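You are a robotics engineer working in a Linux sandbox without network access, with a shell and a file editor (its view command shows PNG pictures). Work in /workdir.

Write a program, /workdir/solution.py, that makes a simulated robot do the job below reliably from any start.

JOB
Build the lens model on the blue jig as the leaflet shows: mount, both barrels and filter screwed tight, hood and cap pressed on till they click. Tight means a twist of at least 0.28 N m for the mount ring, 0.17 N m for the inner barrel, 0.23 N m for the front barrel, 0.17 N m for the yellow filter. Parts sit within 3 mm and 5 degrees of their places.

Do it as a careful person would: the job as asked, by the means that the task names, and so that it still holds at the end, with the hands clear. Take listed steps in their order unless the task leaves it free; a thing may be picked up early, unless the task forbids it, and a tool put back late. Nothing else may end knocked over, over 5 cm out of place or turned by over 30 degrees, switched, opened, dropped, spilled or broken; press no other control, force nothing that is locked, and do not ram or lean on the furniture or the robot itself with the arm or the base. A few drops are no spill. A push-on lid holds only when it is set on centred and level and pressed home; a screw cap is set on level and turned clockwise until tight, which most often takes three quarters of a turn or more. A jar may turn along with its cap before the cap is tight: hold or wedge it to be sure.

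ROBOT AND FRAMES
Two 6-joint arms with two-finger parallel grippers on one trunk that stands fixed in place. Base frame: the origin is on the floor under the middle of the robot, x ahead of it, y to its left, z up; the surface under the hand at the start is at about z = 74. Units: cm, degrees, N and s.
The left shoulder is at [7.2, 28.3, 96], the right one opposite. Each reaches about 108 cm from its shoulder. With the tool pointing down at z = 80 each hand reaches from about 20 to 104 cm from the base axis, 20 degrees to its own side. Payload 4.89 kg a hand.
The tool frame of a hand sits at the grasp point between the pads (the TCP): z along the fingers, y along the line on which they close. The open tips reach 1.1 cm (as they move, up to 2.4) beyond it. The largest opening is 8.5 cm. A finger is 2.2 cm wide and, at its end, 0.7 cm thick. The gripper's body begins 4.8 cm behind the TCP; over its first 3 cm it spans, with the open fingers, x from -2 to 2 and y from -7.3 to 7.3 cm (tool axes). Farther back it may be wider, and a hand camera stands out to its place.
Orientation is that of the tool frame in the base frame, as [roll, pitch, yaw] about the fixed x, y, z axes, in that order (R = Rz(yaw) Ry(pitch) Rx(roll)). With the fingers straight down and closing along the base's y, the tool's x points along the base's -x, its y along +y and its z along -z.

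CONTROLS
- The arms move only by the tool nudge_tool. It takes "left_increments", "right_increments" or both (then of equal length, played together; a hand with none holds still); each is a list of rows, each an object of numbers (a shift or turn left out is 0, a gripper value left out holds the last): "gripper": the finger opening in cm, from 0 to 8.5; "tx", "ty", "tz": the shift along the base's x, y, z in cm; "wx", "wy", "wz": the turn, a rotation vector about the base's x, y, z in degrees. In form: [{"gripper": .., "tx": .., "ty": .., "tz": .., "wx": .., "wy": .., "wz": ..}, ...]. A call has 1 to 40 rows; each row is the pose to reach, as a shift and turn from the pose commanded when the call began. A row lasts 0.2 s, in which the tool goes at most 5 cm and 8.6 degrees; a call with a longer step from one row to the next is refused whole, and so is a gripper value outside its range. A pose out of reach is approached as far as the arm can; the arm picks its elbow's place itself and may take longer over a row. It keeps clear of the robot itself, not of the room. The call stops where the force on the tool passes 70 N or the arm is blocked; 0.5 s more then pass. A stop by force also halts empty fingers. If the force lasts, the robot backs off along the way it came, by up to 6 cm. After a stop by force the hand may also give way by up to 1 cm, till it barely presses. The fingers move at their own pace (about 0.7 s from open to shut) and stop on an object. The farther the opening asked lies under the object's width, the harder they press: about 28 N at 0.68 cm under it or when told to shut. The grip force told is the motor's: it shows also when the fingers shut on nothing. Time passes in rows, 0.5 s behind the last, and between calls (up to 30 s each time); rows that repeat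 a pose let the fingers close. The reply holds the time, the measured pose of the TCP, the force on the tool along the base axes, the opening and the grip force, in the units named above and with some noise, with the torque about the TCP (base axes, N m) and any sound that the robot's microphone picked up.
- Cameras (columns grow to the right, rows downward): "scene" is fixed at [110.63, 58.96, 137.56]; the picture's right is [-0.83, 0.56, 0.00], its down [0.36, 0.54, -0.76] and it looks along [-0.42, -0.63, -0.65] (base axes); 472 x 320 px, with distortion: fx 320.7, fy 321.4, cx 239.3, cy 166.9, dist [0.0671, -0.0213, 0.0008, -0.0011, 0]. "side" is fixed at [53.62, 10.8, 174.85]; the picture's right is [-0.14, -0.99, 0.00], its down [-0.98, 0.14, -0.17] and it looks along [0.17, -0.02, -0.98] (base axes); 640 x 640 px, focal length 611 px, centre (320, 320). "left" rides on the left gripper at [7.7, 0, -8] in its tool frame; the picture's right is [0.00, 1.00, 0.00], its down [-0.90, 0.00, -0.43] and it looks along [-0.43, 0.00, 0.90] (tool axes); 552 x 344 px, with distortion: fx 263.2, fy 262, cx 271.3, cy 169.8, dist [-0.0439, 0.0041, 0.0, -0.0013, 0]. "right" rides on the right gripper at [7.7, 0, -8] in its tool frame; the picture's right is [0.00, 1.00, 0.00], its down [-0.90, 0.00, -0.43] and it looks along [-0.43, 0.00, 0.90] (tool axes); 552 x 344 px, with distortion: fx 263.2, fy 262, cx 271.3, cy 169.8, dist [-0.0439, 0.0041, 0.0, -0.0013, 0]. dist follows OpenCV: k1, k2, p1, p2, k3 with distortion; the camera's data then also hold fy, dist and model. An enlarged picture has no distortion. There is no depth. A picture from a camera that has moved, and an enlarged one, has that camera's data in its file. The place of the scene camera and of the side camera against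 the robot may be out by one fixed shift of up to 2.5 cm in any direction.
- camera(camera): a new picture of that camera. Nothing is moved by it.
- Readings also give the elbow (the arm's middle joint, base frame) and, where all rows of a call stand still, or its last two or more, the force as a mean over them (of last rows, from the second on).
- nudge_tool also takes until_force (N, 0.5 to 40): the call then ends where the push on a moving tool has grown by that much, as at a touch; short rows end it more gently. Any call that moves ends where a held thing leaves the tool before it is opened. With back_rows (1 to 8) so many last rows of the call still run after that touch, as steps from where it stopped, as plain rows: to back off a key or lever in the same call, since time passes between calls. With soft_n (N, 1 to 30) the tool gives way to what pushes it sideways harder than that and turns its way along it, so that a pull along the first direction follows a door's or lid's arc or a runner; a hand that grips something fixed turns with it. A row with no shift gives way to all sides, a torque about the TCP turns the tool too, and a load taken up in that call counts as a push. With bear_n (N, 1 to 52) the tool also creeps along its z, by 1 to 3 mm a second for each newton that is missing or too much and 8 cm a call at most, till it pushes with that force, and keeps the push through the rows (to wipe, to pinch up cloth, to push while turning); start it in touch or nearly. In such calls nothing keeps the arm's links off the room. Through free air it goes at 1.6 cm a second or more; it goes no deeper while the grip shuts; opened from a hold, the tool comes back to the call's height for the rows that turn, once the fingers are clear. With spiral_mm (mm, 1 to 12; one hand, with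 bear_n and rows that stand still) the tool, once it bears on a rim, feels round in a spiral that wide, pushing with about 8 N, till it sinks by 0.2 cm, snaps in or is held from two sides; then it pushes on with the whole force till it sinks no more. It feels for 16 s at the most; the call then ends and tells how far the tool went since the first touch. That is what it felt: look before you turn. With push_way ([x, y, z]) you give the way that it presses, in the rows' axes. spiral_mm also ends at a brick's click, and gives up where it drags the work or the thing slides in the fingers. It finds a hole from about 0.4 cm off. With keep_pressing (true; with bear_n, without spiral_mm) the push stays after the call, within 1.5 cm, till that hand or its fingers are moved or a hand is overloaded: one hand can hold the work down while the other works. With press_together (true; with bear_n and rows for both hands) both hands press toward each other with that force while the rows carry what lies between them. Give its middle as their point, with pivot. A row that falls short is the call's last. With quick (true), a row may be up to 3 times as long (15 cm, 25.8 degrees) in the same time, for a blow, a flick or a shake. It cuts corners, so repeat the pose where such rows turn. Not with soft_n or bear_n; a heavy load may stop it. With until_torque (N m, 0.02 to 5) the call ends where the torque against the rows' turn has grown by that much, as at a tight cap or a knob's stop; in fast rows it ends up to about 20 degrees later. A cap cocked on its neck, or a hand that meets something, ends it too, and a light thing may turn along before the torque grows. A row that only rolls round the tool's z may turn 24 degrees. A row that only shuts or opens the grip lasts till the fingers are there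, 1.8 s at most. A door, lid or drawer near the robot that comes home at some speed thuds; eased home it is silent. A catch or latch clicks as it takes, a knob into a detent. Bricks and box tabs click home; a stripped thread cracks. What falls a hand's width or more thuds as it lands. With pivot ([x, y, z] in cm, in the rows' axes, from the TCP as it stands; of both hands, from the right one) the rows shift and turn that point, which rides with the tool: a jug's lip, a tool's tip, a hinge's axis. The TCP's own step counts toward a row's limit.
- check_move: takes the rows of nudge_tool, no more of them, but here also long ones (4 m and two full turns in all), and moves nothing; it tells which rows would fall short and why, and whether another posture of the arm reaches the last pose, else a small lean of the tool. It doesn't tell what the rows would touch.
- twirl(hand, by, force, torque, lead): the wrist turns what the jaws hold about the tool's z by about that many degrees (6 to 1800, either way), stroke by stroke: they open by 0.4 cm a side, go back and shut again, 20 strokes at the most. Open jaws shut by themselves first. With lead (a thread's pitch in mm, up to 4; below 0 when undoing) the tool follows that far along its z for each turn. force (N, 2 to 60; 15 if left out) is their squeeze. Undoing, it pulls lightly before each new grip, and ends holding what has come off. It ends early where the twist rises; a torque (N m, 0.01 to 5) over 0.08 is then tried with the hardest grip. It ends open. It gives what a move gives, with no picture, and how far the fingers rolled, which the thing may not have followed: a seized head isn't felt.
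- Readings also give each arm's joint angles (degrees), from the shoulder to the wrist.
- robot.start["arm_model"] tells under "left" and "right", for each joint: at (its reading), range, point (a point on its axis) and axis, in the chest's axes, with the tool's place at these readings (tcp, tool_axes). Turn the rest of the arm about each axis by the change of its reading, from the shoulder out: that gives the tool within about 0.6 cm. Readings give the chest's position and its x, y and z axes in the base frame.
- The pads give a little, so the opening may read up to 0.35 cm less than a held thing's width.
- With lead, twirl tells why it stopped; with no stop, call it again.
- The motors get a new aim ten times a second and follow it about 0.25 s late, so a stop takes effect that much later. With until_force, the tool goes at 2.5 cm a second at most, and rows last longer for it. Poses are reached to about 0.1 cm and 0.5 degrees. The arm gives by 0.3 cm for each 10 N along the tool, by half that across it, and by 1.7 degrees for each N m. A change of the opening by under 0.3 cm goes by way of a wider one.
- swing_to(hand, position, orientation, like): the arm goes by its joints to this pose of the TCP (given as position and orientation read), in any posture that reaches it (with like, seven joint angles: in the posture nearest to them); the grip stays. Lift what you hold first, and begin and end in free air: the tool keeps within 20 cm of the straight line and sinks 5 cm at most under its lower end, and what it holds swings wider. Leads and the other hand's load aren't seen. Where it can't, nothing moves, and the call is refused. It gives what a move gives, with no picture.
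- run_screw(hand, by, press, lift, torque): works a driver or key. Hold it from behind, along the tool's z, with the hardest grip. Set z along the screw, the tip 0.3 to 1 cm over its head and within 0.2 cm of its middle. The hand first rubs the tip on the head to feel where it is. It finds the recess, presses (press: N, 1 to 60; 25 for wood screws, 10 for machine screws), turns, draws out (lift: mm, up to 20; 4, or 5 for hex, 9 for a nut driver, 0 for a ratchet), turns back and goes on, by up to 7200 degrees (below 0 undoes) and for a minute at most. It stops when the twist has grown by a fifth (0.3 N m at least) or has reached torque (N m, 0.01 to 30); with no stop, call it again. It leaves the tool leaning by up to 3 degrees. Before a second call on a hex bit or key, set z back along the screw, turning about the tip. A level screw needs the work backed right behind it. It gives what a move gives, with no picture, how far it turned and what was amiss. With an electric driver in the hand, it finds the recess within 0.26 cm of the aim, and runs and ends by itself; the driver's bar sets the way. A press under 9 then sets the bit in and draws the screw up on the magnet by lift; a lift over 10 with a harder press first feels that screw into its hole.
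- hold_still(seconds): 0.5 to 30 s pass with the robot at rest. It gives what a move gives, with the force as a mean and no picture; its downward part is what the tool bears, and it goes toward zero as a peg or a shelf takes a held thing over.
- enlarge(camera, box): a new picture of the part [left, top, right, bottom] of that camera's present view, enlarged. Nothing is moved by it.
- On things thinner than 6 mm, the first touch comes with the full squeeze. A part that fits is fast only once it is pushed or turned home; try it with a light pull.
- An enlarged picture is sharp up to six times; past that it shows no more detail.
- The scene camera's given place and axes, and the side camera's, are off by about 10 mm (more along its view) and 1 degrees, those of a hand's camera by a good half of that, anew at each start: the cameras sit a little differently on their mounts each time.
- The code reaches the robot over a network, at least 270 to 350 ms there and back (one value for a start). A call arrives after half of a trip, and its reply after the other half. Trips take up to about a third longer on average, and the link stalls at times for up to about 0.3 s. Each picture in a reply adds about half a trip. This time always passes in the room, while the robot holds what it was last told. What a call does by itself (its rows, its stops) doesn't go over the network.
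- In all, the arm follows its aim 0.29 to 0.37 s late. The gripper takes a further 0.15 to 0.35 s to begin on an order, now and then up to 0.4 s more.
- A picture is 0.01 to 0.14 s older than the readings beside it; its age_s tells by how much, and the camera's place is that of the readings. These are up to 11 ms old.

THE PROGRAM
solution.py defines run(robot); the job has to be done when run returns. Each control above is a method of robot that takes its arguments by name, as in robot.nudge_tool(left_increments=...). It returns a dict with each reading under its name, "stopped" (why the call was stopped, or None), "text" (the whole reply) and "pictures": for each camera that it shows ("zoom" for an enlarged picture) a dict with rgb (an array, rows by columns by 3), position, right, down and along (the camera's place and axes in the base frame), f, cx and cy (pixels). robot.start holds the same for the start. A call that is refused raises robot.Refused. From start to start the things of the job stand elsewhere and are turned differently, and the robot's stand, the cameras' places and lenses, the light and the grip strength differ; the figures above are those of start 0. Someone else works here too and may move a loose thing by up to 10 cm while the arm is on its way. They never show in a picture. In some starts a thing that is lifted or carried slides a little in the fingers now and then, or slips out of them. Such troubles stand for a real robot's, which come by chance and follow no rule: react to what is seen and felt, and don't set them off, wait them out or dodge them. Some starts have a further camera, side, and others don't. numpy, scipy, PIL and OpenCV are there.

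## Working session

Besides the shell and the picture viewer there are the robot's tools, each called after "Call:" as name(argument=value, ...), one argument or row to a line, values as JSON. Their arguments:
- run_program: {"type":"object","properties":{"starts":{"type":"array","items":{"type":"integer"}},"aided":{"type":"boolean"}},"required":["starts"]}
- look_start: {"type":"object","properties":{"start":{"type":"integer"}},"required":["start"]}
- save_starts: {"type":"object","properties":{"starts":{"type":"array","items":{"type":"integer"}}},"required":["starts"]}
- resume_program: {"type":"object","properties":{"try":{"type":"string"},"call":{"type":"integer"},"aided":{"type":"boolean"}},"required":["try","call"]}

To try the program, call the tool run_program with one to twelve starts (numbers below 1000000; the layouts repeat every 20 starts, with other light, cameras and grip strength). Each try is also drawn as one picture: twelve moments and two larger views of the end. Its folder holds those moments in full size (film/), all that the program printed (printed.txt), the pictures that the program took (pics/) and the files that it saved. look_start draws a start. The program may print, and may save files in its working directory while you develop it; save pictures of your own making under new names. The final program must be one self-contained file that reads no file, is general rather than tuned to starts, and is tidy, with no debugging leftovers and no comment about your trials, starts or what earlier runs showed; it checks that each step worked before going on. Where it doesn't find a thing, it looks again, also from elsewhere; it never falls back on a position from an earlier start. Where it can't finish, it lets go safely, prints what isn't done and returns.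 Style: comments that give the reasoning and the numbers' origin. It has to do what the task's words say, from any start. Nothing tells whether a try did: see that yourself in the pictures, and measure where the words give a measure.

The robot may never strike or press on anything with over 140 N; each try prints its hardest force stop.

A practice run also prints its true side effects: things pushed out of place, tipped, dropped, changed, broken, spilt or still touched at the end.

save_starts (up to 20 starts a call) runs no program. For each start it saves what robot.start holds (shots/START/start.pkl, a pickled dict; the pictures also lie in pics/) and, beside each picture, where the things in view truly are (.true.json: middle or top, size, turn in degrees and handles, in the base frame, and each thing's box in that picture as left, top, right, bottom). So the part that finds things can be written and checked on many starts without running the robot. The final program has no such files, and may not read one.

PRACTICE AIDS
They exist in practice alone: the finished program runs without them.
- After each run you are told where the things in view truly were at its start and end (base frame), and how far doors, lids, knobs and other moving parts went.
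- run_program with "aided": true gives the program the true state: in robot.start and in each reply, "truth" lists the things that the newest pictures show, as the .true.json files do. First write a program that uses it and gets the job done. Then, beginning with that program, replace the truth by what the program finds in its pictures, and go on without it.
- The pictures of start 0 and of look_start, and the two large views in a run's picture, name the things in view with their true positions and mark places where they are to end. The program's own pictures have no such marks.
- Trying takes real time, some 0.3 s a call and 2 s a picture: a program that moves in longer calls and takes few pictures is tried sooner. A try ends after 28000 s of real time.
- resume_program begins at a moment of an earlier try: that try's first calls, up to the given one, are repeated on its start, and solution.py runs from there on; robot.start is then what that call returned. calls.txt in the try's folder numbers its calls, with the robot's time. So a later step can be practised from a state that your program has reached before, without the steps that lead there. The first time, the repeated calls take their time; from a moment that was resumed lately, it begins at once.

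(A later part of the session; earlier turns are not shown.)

Call:
run_program(
  starts=[124,125,126,127,128,129,130,131,132,133,134,135],
)

```text
start 124: the program ran to its end; ended at 1333 s after 466 calls; force stops 0; side effects: none; picture: runs/034_start124/film.png
truly, at the start (base frame, cm): small lens cell middle [73.0, 15.9, 75.1], turned 67.0 degrees; scale ring middle [96.7, 7.0, 74.5], turned -156.0 degrees; ribbed focus ring middle [65.7, 19.1, 74.9], turned 148.0 degrees; aperture ring middle [87.4, -23.0, 74.5], turned 60.0 degrees; iris unit middle [74.8, 34.6, 74.8], turned 80.0 degrees; large lens cell middle [77.9, 24.0, 74.8], turned 115.0 degrees; mount ring middle [92.9, 17.8, 74.9], turned -11.0 degrees; inner barrel middle [92.9, 32.3, 76.2], turned 35.0 degrees; front barrel middle [92.8, -2.5, 75.7], turned -82.0 degrees; yellow filter middle [62.8, 10.3, 74.6], turned -49.0 degrees; lens hood middle [83.3, 33.9, 75.4], turned 50.0 degrees; hood cap middle [73.6, -2.5, 74.7], turned 115.0 degrees
truly, at the end (base frame, cm): small lens cell middle [83.0, 10.0, 77.6], turned 67.0 degrees; scale ring middle [83.1, 10.0, 77.4], turned -165.0 degrees; ribbed focus ring middle [83.0, 10.1, 78.8], turned 147.0 degrees; aperture ring middle [83.0, 9.9, 80.2], turned 59.0 degrees; iris unit middle [83.0, 10.0, 81.5], turned 55.0 degrees; large lens cell middle [83.0, 10.0, 82.7], turned 46.0 degrees; mount ring middle [83.0, 10.0, 76.4], turned -100.0 degrees; inner barrel middle [83.0, 10.0, 79.2], turned 35.0 degrees; front barrel middle [83.0, 10.0, 82.5], turned 164.0 degrees; yellow filter middle [83.0, 10.0, 84.5], turned -63.0 degrees; lens hood middle [83.0, 10.0, 86.0], turned 50.0 degrees; hood cap middle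 [83.0, 10.0, 87.7], turned 115.0 degrees
the fingers missed the scale ring

start 125: the program ran to its end; ended at 1269 s after 448 calls; force stops 0; side effects: none; picture: runs/034_start125/film.png
truly, at the start (base frame, cm): small lens cell middle [83.3, 8.0, 75.1], turned 132.0 degrees; scale ring middle [80.0, 29.2, 74.5], turned -87.0 degrees; ribbed focus ring middle [83.3, -1.8, 74.9], turned 23.0 degrees; aperture ring middle [83.5, -11.3, 74.5], turned -30.0 degrees; iris unit middle [90.9, 26.8, 74.8], turned 49.0 degrees; large lens cell middle [100.8, 33.2, 74.8], turned 128.0 degrees; mount ring middle [75.5, 14.1, 74.9], turned -147.0 degrees; inner barrel middle [99.0, 11.7, 76.2], turned -88.0 degrees; front barrel middle [95.6, -0.1, 75.7], turned 7.0 degrees; yellow filter middle [64.3, -4.7, 74.6], turned -50.0 degrees; lens hood middle [89.8, 37.0, 75.4], turned 118.0 degrees; hood cap middle [92.3, -19.6, 74.7], turned -170.0 degrees
truly, at the end (base frame, cm): small lens cell middle [88.0, 14.9, 77.6], turned 133.0 degrees; scale ring middle [88.0, 15.0, 77.4], turned -88.0 degrees; ribbed focus ring middle [88.0, 15.0, 78.8], turned 22.0 degrees; aperture ring middle [88.0, 15.0, 80.2], turned -32.0 degrees; iris unit middle [88.0, 15.0, 81.5], turned 22.0 degrees; large lens cell middle [88.0, 15.0, 82.7], turned 49.0 degrees; mount ring middle [88.0, 15.0, 76.4], turned 123.0 degrees; inner barrel middle [88.0, 15.0, 79.2], turned -85.0 degrees; front barrel middle [88.0, 15.0, 82.5], turned -113.0 degrees; yellow filter middle [88.0, 15.0, 84.5], turned -61.0 degrees; lens hood middle [88.0, 15.0, 86.0], turned 118.0 degrees; hood cap middle [88.0, 15.0, 87.7], turned -171.0 degrees

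start 126: the program ran to its end; ended at 1149 s after 418 calls; force stops 0; side effects: none; picture: runs/034_start126/film.png
truly, at the start (base frame, cm): small lens cell middle [82.1, -10.2, 75.1], turned -119.0 degrees; scale ring middle [66.7, 19.7, 74.5], turned 97.0 degrees; ribbed focus ring middle [81.6, 32.7, 74.9], turned -120.0 degrees; aperture ring middle [71.0, 6.4, 74.5], turned -140.0 degrees; iris unit middle [90.9, 33.6, 74.8], turned 105.0 degrees; large lens cell middle [78.7, 25.0, 74.8], turned 158.0 degrees; mount ring middle [65.6, 38.0, 74.9], turned -55.0 degrees; inner barrel middle [94.8, 46.3, 76.2], turned 65.0 degrees; front barrel middle [93.1, 10.8, 75.7], turned 162.0 degrees; yellow filter middle [67.8, -10.0, 74.6], turned 107.0 degrees; lens hood middle [77.4, 46.2, 75.4], turned 177.0 degrees; hood cap middle [95.8, -4.1, 74.7], turned 39.0 degrees
truly, at the end (base frame, cm): small lens cell middle [83.0, 15.0, 77.6], turned -119.0 degrees; scale ring middle [83.0, 15.0, 77.4], turned 97.0 degrees; ribbed focus ring middle [83.0, 15.0, 78.8], turned -138.0 degrees; aperture ring middle [83.0, 15.0, 80.2], turned -142.0 degrees; iris unit middle [83.0, 15.0, 81.5], turned 75.0 degrees; large lens cell middle [83.0, 15.0, 82.7], turned 77.0 degrees; mount ring middle [83.0, 15.0, 76.4], turned -145.0 degrees; inner barrel middle [83.0, 15.0, 79.2], turned 65.0 degrees; front barrel middle [83.0, 15.0, 82.5], turned 25.0 degrees; yellow filter middle [83.0, 15.0, 84.5], turned 92.0 degrees; lens hood middle [83.0, 15.0, 86.0], turned 177.0 degrees; hood cap middle [83.0, 15.0, 87.7], turned 38.0 degrees
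the fingers missed the focus ring

start 127: the program ran to its end; ended at 1208 s after 438 calls; force stops 0; side effects: none; picture: runs/034_start127/film.png
truly, at the start (base frame, cm): small lens cell middle [82.2, 20.5, 75.1], turned 180.0 degrees; scale ring middle [70.5, 10.0, 74.5], turned 147.0 degrees; ribbed focus ring middle [91.5, 18.1, 74.9], turned -123.0 degrees; aperture ring middle [83.9, -7.0, 74.5], turned -157.0 degrees; iris unit middle [93.6, 26.9, 74.8], turned 96.0 degrees; large lens cell middle [69.8, 20.5, 74.8], turned 42.0 degrees; mount ring middle [106.9, 34.0, 74.9], turned 151.0 degrees; inner barrel middle [86.8, 35.8, 76.2], turned -144.0 degrees; front barrel middle [74.3, -19.2, 75.7], turned 8.0 degrees; yellow filter middle [83.9, -18.1, 74.6], turned -9.0 degrees; lens hood middle [72.0, 30.7, 75.4], turned -170.0 degrees; hood cap middle [95.1, 0.5, 74.7], turned 176.0 degrees
truly, at the end (base frame, cm): small lens cell middle [83.0, 10.0, 77.6], turned -180.0 degrees; scale ring middle [83.0, 9.9, 77.4], turned 146.0 degrees; ribbed focus ring middle [83.1, 10.0, 78.8], turned -124.0 degrees; aperture ring middle [83.0, 10.0, 80.2], turned -158.0 degrees; iris unit middle [83.0, 9.9, 81.5], turned 67.0 degrees; large lens cell middle [83.0, 9.9, 82.7], turned -42.0 degrees; mount ring middle [83.0, 10.0, 76.4], turned 16.0 degrees; inner barrel middle [83.0, 10.0, 79.2], turned -147.0 degrees; front barrel middle [83.0, 10.0, 82.5], turned -123.0 degrees; yellow filter middle [83.0, 10.0, 84.5], turned -20.0 degrees; lens hood middle [83.0, 10.0, 86.0], turned -170.0 degrees; hood cap middle [83.0, 10.0, 87.7], turned 176.0 degrees
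the small lens cell has shifted in the fingers

start 128: the program ran to its end; ended at 1089 s after 380 calls; force stops 0; side effects: none; picture: runs/034_start128/film.png
truly, at the start (base frame, cm): small lens cell middle [68.9, -5.7, 75.1], turned 36.0 degrees; scale ring middle [56.8, 8.1, 74.5], turned 132.0 degrees; ribbed focus ring middle [44.6, 5.5, 74.9], turned 115.0 degrees; aperture ring middle [71.7, -26.8, 74.5], turned -133.0 degrees; iris unit middle [81.8, 33.2, 74.8], turned 21.0 degrees; large lens cell middle [48.4, 19.4, 74.8], turned 130.0 degrees; mount ring middle [52.0, 36.5, 74.9], turned -137.0 degrees; inner barrel middle [76.9, 20.9, 76.2], turned -133.0 degrees; front barrel middle [66.4, 17.7, 75.7], turned -152.0 degrees; yellow filter middle [55.4, -2.8, 74.6], turned -39.0 degrees; lens hood middle [76.6, 8.1, 75.4], turned 81.0 degrees; hood cap middle [80.5, -25.5, 74.7], turned 163.0 degrees; leaflet middle [96.4, 5.7, 87.3], turned -96.0 degrees
truly, at the end (base frame, cm): small lens cell middle [68.0, 5.0, 77.6], turned 36.0 degrees; scale ring middle [68.0, 5.0, 77.4], turned 131.0 degrees; ribbed focus ring middle [68.0, 5.0, 78.8], turned 114.0 degrees; aperture ring middle [68.0, 5.0, 80.2], turned -135.0 degrees; iris unit middle [68.0, 5.0, 81.5], turned -9.0 degrees; large lens cell middle [68.1, 5.0, 82.7], turned 50.0 degrees; mount ring middle [68.0, 5.0, 76.4], turned 133.0 degrees; inner barrel middle [68.0, 5.0, 79.2], turned -133.0 degrees; front barrel middle [68.0, 5.0, 82.5], turned 81.0 degrees; yellow filter middle [68.0, 5.0, 84.5], turned -50.0 degrees; lens hood middle [68.0, 5.0, 86.0], turned 81.0 degrees; hood cap middle [68.0, 5.0, 87.7], turned 163.0 degrees

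start 129: the program ran to its end; ended at 1761 s after 623 calls; force stops 0; side effects: none; picture: runs/034_start129/film.png
truly, at the start (base frame, cm): small lens cell middle [53.5, 5.1, 75.1], turned -88.0 degrees; scale ring middle [64.6, -2.4, 74.5], turned -36.0 degrees; ribbed focus ring middle [72.9, 42.7, 74.9], turned 149.0 degrees; aperture ring middle [89.3, -13.2, 74.5], turned -172.0 degrees; iris unit middle [62.3, 7.4, 74.8], turned 7.0 degrees; large lens cell middle [64.5, 14.4, 74.8], turned -81.0 degrees; mount ring middle [77.0, -3.7, 74.9], turned -19.0 degrees; inner barrel middle [63.2, 31.5, 76.2], turned -61.0 degrees; front barrel middle [64.3, -17.8, 75.7], turned -131.0 degrees; yellow filter middle [54.4, 13.7, 74.6], turned 39.0 degrees; lens hood middle [83.5, 19.7, 75.4], turned -80.0 degrees; hood cap middle [72.4, 21.3, 74.7], turned 61.0 degrees
truly, at the end (base frame, cm): small lens cell middle [73.0, 10.0, 77.6], turned -88.0 degrees; scale ring middle [73.0, 10.0, 77.4], turned -42.0 degrees; ribbed focus ring middle [73.0, 10.0, 78.8], turned 146.0 degrees; aperture ring middle [73.0, 9.9, 80.2], turned -174.0 degrees; iris unit middle [73.0, 10.0, 81.5], turned -24.0 degrees; large lens cell middle [73.0, 10.0, 82.7], turned -167.0 degrees; mount ring middle [73.0, 10.0, 76.4], turned -109.0 degrees; inner barrel middle [73.0, 10.0, 79.2], turned -61.0 degrees; front barrel middle [73.0, 10.0, 82.5], turned -159.0 degrees; yellow filter middle [73.0, 10.0, 84.5], turned 27.0 degrees; lens hood middle [73.0, 10.0, 86.0], turned -80.0 degrees; hood cap middle [73.0, 10.0, 87.7], turned 61.0 degrees
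the small lens cell has shifted in the fingers
the left hand did not get through (stopped in row 7 (left hand): the held thing left the tool; the commanded pose is now the measured one)
the scale ring has shifted in the fingers
the focus ring has shifted in the fingers
the left hand did not get through (stopped in row 13 (left hand): the held thing left the tool; the commanded pose is now the measured one)
the right hand did not get through (stopped in row 7 (right hand): the held thing left the tool; the commanded pose is now the measured one)
the front barrel does not stand as it should; setting it upright
the front barrel does not stand as it should; setting it upright

start 130: the program ran to its end; ended at 1211 s after 422 calls; force stops 0; side effects: none; picture: runs/034_start130/film.png
truly, at the start (base frame, cm): small lens cell middle [60.5, -12.1, 75.1], turned 21.0 degrees; scale ring middle [83.3, 9.7, 74.5], turned 100.0 degrees; ribbed focus ring middle [82.4, -2.5, 74.9], turned 24.0 degrees; aperture ring middle [80.5, -16.4, 74.5], turned -23.0 degrees; iris unit middle [44.9, 13.5, 74.8], turned -177.0 degrees; large lens cell middle [68.2, -8.6, 74.8], turned 48.0 degrees; mount ring middle [45.6, 27.2, 74.9], turned 77.0 degrees; inner barrel middle [59.1, 20.0, 76.2], turned -148.0 degrees; front barrel middle [63.2, -19.1, 75.7], turned -116.0 degrees; yellow filter middle [39.8, -4.2, 74.6], turned -170.0 degrees; lens hood middle [71.1, 31.7, 75.4], turned -90.0 degrees; hood cap middle [56.4, 8.7, 74.7], turned -95.0 degrees
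truly, at the end (base frame, cm): small lens cell middle [68.0, 10.0, 77.6], turned 21.0 degrees; scale ring middle [68.0, 10.0, 77.4], turned 99.0 degrees; ribbed focus ring middle [68.0, 10.0, 78.8], turned 23.0 degrees; aperture ring middle [68.0, 10.0, 80.2], turned -24.0 degrees; iris unit middle [68.0, 10.0, 81.5], turned 159.0 degrees; large lens cell middle [68.1, 9.9, 82.7], turned -22.0 degrees; mount ring middle [68.0, 10.0, 76.4], turned -13.0 degrees; inner barrel middle [68.0, 10.0, 79.2], turned -148.0 degrees; front barrel middle [68.0, 10.0, 82.5], turned 130.0 degrees; yellow filter middle [68.0, 10.0, 84.5], turned -179.0 degrees; lens hood middle [68.0, 10.0, 86.0], turned -90.0 degrees; hood cap middle [68.0, 10.0, 87.7], turned -95.0 degrees

start 131: the program ran to its end; ended at 1170 s after 429 calls; force stops 0; side effects: none; picture: runs/034_start131/film.png
truly, at the start (base frame, cm): small lens cell middle [67.0, -22.3, 75.1], turned -70.0 degrees; scale ring middle [72.4, -11.8, 74.5], turned 26.0 degrees; ribbed focus ring middle [71.5, 25.4, 74.9], turned 12.0 degrees; aperture ring middle [97.4, -16.0, 74.5], turned -86.0 degrees; iris unit middle [91.3, 20.0, 74.8], turned -146.0 degrees; large lens cell middle [70.6, 17.6, 74.8], turned 64.0 degrees; mount ring middle [67.0, -0.7, 74.9], turned -123.0 degrees; inner barrel middle [98.2, 21.5, 76.2], turned -72.0 degrees; front barrel middle [92.6, 1.8, 75.7], turned -141.0 degrees; yellow filter middle [78.0, -28.0, 74.6], turned -157.0 degrees; lens hood middle [83.9, 22.0, 75.4], turned -2.0 degrees; hood cap middle [89.8, -10.8, 74.7], turned -94.0 degrees
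truly, at the end (base frame, cm): small lens cell middle [83.0, 5.0, 77.6], turned -69.0 degrees; scale ring middle [83.0, 4.9, 77.4], turned 26.0 degrees; ribbed focus ring middle [83.0, 4.9, 78.8], turned 14.0 degrees; aperture ring middle [83.0, 5.0, 80.2], turned -74.0 degrees; iris unit middle [83.0, 5.0, 81.5], turned -173.0 degrees; large lens cell middle [83.0, 5.0, 82.7], turned -9.0 degrees; mount ring middle [83.0, 5.0, 76.4], turned 146.0 degrees; inner barrel middle [83.0, 5.0, 79.2], turned -72.0 degrees; front barrel middle [83.0, 5.0, 82.5], turned 93.0 degrees; yellow filter middle [83.0, 5.0, 84.5], turned -168.0 degrees; lens hood middle [83.0, 5.0, 86.0], turned -2.0 degrees; hood cap middle [83.0, 5.0, 87.7], turned -95.0 degrees

start 132: the program ran to its end; ended at 1103 s after 382 calls; force stops 0; side effects: none; picture: runs/034_start132/film.png
truly, at the start (base frame, cm): small lens cell middle [77.2, -22.1, 75.1], turned 80.0 degrees; scale ring middle [69.9, -32.8, 74.5], turned -135.0 degrees; ribbed focus ring middle [78.6, 11.2, 74.9], turned -6.0 degrees; aperture ring middle [57.9, -24.4, 74.5], turned -39.0 degrees; iris unit middle [86.5, 20.7, 74.8], turned 2.0 degrees; large lens cell middle [71.3, 5.4, 74.8], turned -12.0 degrees; mount ring middle [65.3, -14.8, 74.9], turned -67.0 degrees; inner barrel middle [96.8, -8.7, 76.2], turned 24.0 degrees; front barrel middle [91.7, -17.7, 75.7], turned -111.0 degrees; yellow filter middle [95.4, 3.0, 74.6], turned 45.0 degrees; lens hood middle [60.1, 9.6, 75.4], turned 80.0 degrees; hood cap middle [80.8, -11.7, 74.7], turned 141.0 degrees
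truly, at the end (base frame, cm): small lens cell middle [83.0, 0.0, 77.6], turned 80.0 degrees; scale ring middle [83.0, 0.0, 77.4], turned -136.0 degrees; ribbed focus ring middle [83.0, 0.0, 78.8], turned -7.0 degrees; aperture ring middle [83.0, 0.0, 80.2], turned -40.0 degrees; iris unit middle [83.0, 0.0, 81.5], turned -27.0 degrees; large lens cell middle [82.9, 0.0, 82.7], turned -93.0 degrees; mount ring middle [83.0, 0.0, 76.4], turned -157.0 degrees; inner barrel middle [83.0, 0.0, 79.2], turned 24.0 degrees; front barrel middle [83.0, 0.0, 82.5], turned 115.0 degrees; yellow filter middle [83.0, 0.0, 84.5], turned 12.0 degrees; lens hood middle [83.0, 0.0, 86.0], turned 80.0 degrees; hood cap middle [83.0, 0.0, 87.7], turned 141.0 degrees

start 133: the program ran to its end; ended at 1157 s after 432 calls; force stops 0; side effects: none; picture: runs/034_start133/film.png
truly, at the start (base frame, cm): small lens cell middle [96.8, 7.0, 75.1], turned 146.0 degrees; scale ring middle [62.4, -11.7, 74.5], turned 89.0 degrees; ribbed focus ring middle [79.5, 27.1, 74.9], turned -146.0 degrees; aperture ring middle [85.3, -32.8, 74.5], turned 2.0 degrees; iris unit middle [79.3, 12.5, 74.8], turned -88.0 degrees; large lens cell middle [102.9, 28.8, 74.8], turned -35.0 degrees; mount ring middle [67.4, 1.7, 74.9], turned -174.0 degrees; inner barrel middle [91.5, 22.1, 76.2], turned 76.0 degrees; front barrel middle [70.1, -27.6, 75.7], turned 89.0 degrees; yellow filter middle [80.2, -10.3, 74.6], turned -155.0 degrees; lens hood middle [58.3, 12.9, 75.4], turned -39.0 degrees; hood cap middle [92.3, -14.7, 74.7], turned -144.0 degrees
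truly, at the end (base frame, cm): small lens cell middle [83.0, 0.0, 77.6], turned 144.0 degrees; scale ring middle [83.0, 0.0, 77.4], turned 88.0 degrees; ribbed focus ring middle [83.0, -0.1, 78.8], turned -147.0 degrees; aperture ring middle [83.0, 0.0, 80.2], turned 1.0 degrees; iris unit middle [83.0, 0.0, 81.5], turned -114.0 degrees; large lens cell middle [83.0, 0.1, 82.7], turned -135.0 degrees; mount ring middle [83.0, 0.0, 76.4], turned 96.0 degrees; inner barrel middle [83.0, 0.0, 79.2], turned 75.0 degrees; front barrel middle [83.0, 0.0, 82.5], turned -32.0 degrees; yellow filter middle [83.0, 0.0, 84.5], turned -170.0 degrees; lens hood middle [83.0, 0.0, 86.0], turned -39.0 degrees; hood cap middle [83.0, 0.0, 87.7], turned -145.0 degrees

start 134: the program ran to its end; ended at 978 s after 347 calls; force stops 0; side effects: none; picture: runs/034_start134/film.png
truly, at the start (base frame, cm): small lens cell middle [56.4, -12.9, 75.1], turned 140.0 degrees; scale ring middle [62.2, -21.7, 74.5], turned 112.0 degrees; ribbed focus ring middle [70.9, 32.4, 74.9], turned -14.0 degrees; aperture ring middle [82.4, -5.7, 74.5], turned -106.0 degrees; iris unit middle [63.3, 12.2, 74.8], turned -24.0 degrees; large lens cell middle [63.8, 20.6, 74.8], turned -166.0 degrees; mount ring middle [60.9, 1.2, 74.9], turned -137.0 degrees; inner barrel middle [81.1, 39.3, 76.2], turned 126.0 degrees; front barrel middle [76.9, -15.0, 75.7], turned 99.0 degrees; yellow filter middle [84.1, 9.0, 74.6], turned 135.0 degrees; lens hood middle [62.9, 31.5, 75.4], turned -7.0 degrees; hood cap middle [78.2, 18.5, 74.7], turned -9.0 degrees
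truly, at the end (base frame, cm): small lens cell middle [73.0, 5.0, 77.6], turned 140.0 degrees; scale ring middle [73.0, 5.0, 77.4], turned 112.0 degrees; ribbed focus ring middle [73.0, 4.9, 78.8], turned -14.0 degrees; aperture ring middle [73.0, 5.0, 80.2], turned -107.0 degrees; iris unit middle [73.0, 5.0, 81.5], turned -52.0 degrees; large lens cell middle [73.0, 5.0, 82.7], turned 115.0 degrees; mount ring middle [73.0, 5.0, 76.4], turned 132.0 degrees; inner barrel middle [73.0, 5.0, 79.2], turned 125.0 degrees; front barrel middle [73.0, 5.0, 82.5], turned -30.0 degrees; yellow filter middle [73.0, 5.0, 84.5], turned 127.0 degrees; lens hood middle [73.1, 5.0, 86.0], turned -7.0 degrees; hood cap middle [73.1, 5.0, 87.7], turned -9.0 degrees

start 135: the program ran to its end; ended at 963 s after 325 calls; force stops 0; side effects: none; picture: runs/034_start135/film.png
truly, at the start (base frame, cm): small lens cell middle [66.4, -17.0, 75.1], turned 4.0 degrees; scale ring middle [62.2, 20.4, 74.5], turned 113.0 degrees; ribbed focus ring middle [71.3, 12.5, 74.9], turned -176.0 degrees; aperture ring middle [79.0, -29.5, 74.5], turned -66.0 degrees; iris unit middle [71.0, 31.0, 74.8], turned -142.0 degrees; large lens cell middle [75.8, 22.9, 74.8], turned 151.0 degrees; mount ring middle [61.9, 5.7, 74.9], turned 58.0 degrees; inner barrel middle [85.7, 11.5, 76.2], turned 143.0 degrees; front barrel middle [88.5, -19.8, 75.7], turned 51.0 degrees; yellow filter middle [83.9, -1.3, 74.6], turned -61.0 degrees; lens hood middle [54.4, -11.0, 75.4], turned -85.0 degrees; hood cap middle [64.9, -9.6, 74.7], turned 159.0 degrees
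truly, at the end (base frame, cm): small lens cell middle [73.1, 0.0, 77.6], turned 4.0 degrees; scale ring middle [73.0, 0.0, 77.4], turned 113.0 degrees; ribbed focus ring middle [73.0, 0.0, 78.8], turned -176.0 degrees; aperture ring middle [73.0, 0.0, 80.2], turned -67.0 degrees; iris unit middle [73.0, 0.0, 81.5], turned -171.0 degrees; large lens cell middle [73.0, 0.1, 82.7], turned 68.0 degrees; mount ring middle [73.0, 0.0, 76.4], turned -90.0 degrees; inner barrel middle [73.0, 0.0, 79.2], turned 144.0 degrees; front barrel middle [73.0, 0.0, 82.5], turned -82.0 degrees; yellow filter middle [73.0, 0.0, 84.5], turned -70.0 degrees; lens hood middle [73.0, 0.0, 86.0], turned -85.0 degrees; hood cap middle [73.0, 0.0, 87.7], turned 158.0 degrees
```

```bash
cd /workdir && ls runs/034_start135 runs/034_start135/pics | head -40; sed -n 1,3p runs/034_start135/calls.txt | cut -c1-300; grep -n "twirl" runs/034_start135/calls.txt | cut -c1-300; sed -n 55,95p runs/034_start135/calls.txt | cut -c1-260; grep -l -i "crack" runs/034_*/calls.txt runs/034_*/printed.txt; grep -c -i "snap\|thud" runs/034_*/calls.txt
```

```text
runs/034_start135:
calls.txt
film
film.png
pics
printed.txt
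solution.py

runs/034_start135/pics:
000_left.json
000_left.png
000_right.json
000_right.png
000_scene.json
000_scene.png
000_side.json
000_side.png
003_left.json
003_left.png
006_left.json
006_left.png
008_left.json
008_left.png
012_right.json
012_right.png
015_right.json
015_right.png
017_right.json
017_right.png
021_zoom.json
021_zoom.png
024_zoom.json
024_zoom.png
026_zoom.json
026_zoom.png
029_zoom.json
029_zoom.png
031_zoom.json
031_zoom.png
034_zoom.json
1 1.9 s nudge_tool
2 4.2 s nudge_tool
3 4.5 s camera
61:61 166.3 s twirl
103:103 308.8 s twirl
106:106 339.8 s twirl
210:210 635.8 s twirl
213:213 665.6 s twirl
276:276 857.3 s twirl
55 141.4 s nudge_tool
56 143.2 s nudge_tool
57 145.2 s nudge_tool
58 145.4 s enlarge
59 147.0 s nudge_tool
60 149.1 s nudge_tool
61 166.3 s twirl
62 167.7 s nudge_tool
63 169.8 s nudge_tool
64 172.3 s nudge_tool
65 174.7 s nudge_tool
66 177.1 s nudge_tool
67 179.4 s nudge_tool
68 181.8 s nudge_tool
69 184.2 s nudge_tool
70 185.9 s nudge_tool
71 187.9 s nudge_tool
72 190.7 s nudge_tool
73 190.9 s enlarge
74 192.9 s nudge_tool
75 195.4 s nudge_tool
76 197.4 s nudge_tool
77 197.7 s enlarge
78 200.2 s nudge_tool
79 203.2 s nudge_tool
80 203.5 s enlarge
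81 205.1 s nudge_tool
82 208.0 s nudge_tool
83 209.8 s nudge_tool
84 211.7 s nudge_tool
85 212.0 s enlarge
86 216.9 s nudge_tool
87 221.1 s nudge_tool
88 221.4 s enlarge
89 222.8 s nudge_tool
90 225.3 s nudge_tool
91 227.3 s nudge_tool
92 227.6 s enlarge
93 230.1 s nudge_tool
94 233.9 s nudge_tool
95 234.2 s enlarge
runs/034_start124/calls.txt:0
runs/034_start125/calls.txt:0
runs/034_start126/calls.txt:0
runs/034_start127/calls.txt:0
runs/034_start128/calls.txt:0
runs/034_start129/calls.txt:0
runs/034_start130/calls.txt:0
runs/034_start131/calls.txt:0
runs/034_start132/calls.txt:0
runs/034_start133/calls.txt:0
runs/034_start134/calls.txt:0
runs/034_start135/calls.txt:0
```

```bash
cd /workdir && for s in 101 111; do awk '/===== mount/{f=1} /===== small/{f=0} f' runs/032_start$s/log.txt | grep -v "picture\|match\|settled" | cut -c1-330; echo; done
```

```text
[ 102.3   228] ===== mount ring
[ 102.3   229] grasp mount ring left [59.52 27.02 76.6   0.    0.   -1.67] True room [2.59]
[ 139.7   244]    fit mount ring (0, 1) [59.53 27.02 74.  ] change [-0.05  0.02  0.  ] [0. 0.] support 0.53 
[ 144.6   246]    play left {'until_force': 6.0} grip None pose [59.52 26.99 76.51 -0.09  0.2  -1.5 ] off [-0.01 -0.03 -0.09] F [0.0, 1.3, 1.2] w 6.79 0.1  
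[ 146.9   248]    play left {} grip 0 pose [59.5  26.99 76.53  0.09 -0.2  -1.5 ] off [-0.02 -0.01 -0.03] F [-0.2, -0.5, -0.4] w 5.33 33.1  
[ 146.9   249]    fit mount ring (0, 1) [59.51 26.9  74.  ] change [-0.02 -0.09  0.  ] [0. 0.] support 0.53 
[ 152.7   255]    fit mount ring (0, 1) [72.96 14.89 77.54] change [ 0.01 -0.02  0.  ] [0. 0.] support 0.51 
[ 156.8   258]    play left {'until_force': 8.0, 'soft_n': 1} grip None pose [72.99 14.99 77.95 -0.09  0.3  -1.5 ] off [-0.01  0.02  0.37] F [-0.6, 1.7, -3.4] w 5.33 33.9 stopped in row 7 (left hand): the force on the tool changed by as much as was asked; the commanded pose now li 
[ 160.5   261]    fit mount ring (0, 1) [73.03 14.89 75.4 ] change [0.02 0.02 0.  ] [0. 0.] support 0.55 
[ 164.4   277]    twirl 1440 True [73.01, 14.98, 78.06] [179.8, 0.1, 106.9] ['fingers rolled: 108.0', 'strokes: 3', 'stopped: the twist at the wrist rose to the torque asked for']
[ 190.4   282]    play left {} grip 0 pose [72.97 14.85 78.12 -0.1   0.02 78.7 ] off [-0.03 -0.    0.02] F [-3.9, 0.3, 0.8] w 5.43 33.7  
[ 209.0   298] RAMP mount ring True 30.7 79:0.03 74:0.19 69:0.27 66:0.27 63:0.27 60:0.40 57:0.29 54:0.09 52:0.54

[ 100.9   217] ===== mount ring
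[ 100.9   217] grasp mount ring right [ 66.9   -0.88  76.62   0.     0.   155.5 ] True room [6.5]
[ 130.5   228]    fit mount ring (0, 1) [66.97 -0.74 74.01] change [0.01 0.   0.  ] [0. 0.] support 0.55 
[ 135.6   230]    play right {'until_force': 6.0} grip None pose [ 67.06  -0.76  76.59   0.01  -0.22 155.3 ] off [ 0.09 -0.02 -0.03] F [0.4, -0.2, -0.5] w 6.79 0.0  
[ 138.1   232]    play right {} grip 0 pose [ 67.06  -0.76  76.6    0.01  -0.22 155.3 ] off [ 0.04 -0.01 -0.  ] F [-0.8, -0.7, -0.5] w 5.3 20.9  
[ 138.1   233]    fit mount ring (0, 1) [66.91 -0.76 74.01] change [-0.07 -0.04  0.  ] [0. 0.] support 0.46 
[ 145.4   240]    fit mount ring (0, 1) [83.02  4.94 77.56] change [-0.01  0.04  0.  ] [0. 0.] support 0.44 
[ 150.5   244]    play right {'until_force': 8.0, 'soft_n': 1} grip None pose [ 83.16   5.    78.29  -0.14   0.17 155.3 ] off [-0.02  0.04  0.64] F [0.7, -0.6, -0.2] w 5.3 20.7 stopped in row 7 (right hand): the force on the tool changed by as much as was asked; the commanded pose now l 
[ 152.3   246]    fit mount ring (0, 1) [82.92  5.03 77.46] change [-0.17  0.12  0.  ] [0. 0.] support 0.53 
[ 156.5   249]    play right {'until_force': 8.0, 'soft_n': 1} grip None pose [ 83.12   4.94  77.98  -0.04  -0.09 155.3 ] off [-0.06 -0.02  0.33] F [-2.2, -2.2, -4.2] w 5.3 20.3 stopped in row 7 (right hand): the force on the tool changed by as much as was asked; the commanded pose now l 
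[ 160.2   252]    fit mount ring (0, 1) [82.92  4.93 75.41] change [-0.14 -0.    0.  ] [0. 0.] support 0.44 
[ 164.5   267]    twirl 1440 True [83.0, 4.98, 78.1] [179.9, 0.2, -97.9] ['fingers rolled: 133.0', 'strokes: 3', 'stopped: the twist at the wrist rose to the torque asked for']
[ 187.1   271]    play right {} grip 0 pose [ 83.06   4.87  78.12   0.15   0.17 112.6 ] off [-0.01 -0.04  0.01] F [-3.5, -0.9, 1.4] w 5.31 20.7  
[ 217.6   299] RAMP mount ring True 21.1 113:0.04 108:0.24 105:0.29 102:0.28 99:0.28 97:0.47 94:0.48 90:0.35 87:0.29 84:0.28 81:0.17 78:0.10 76:0.46 73:0.54
```

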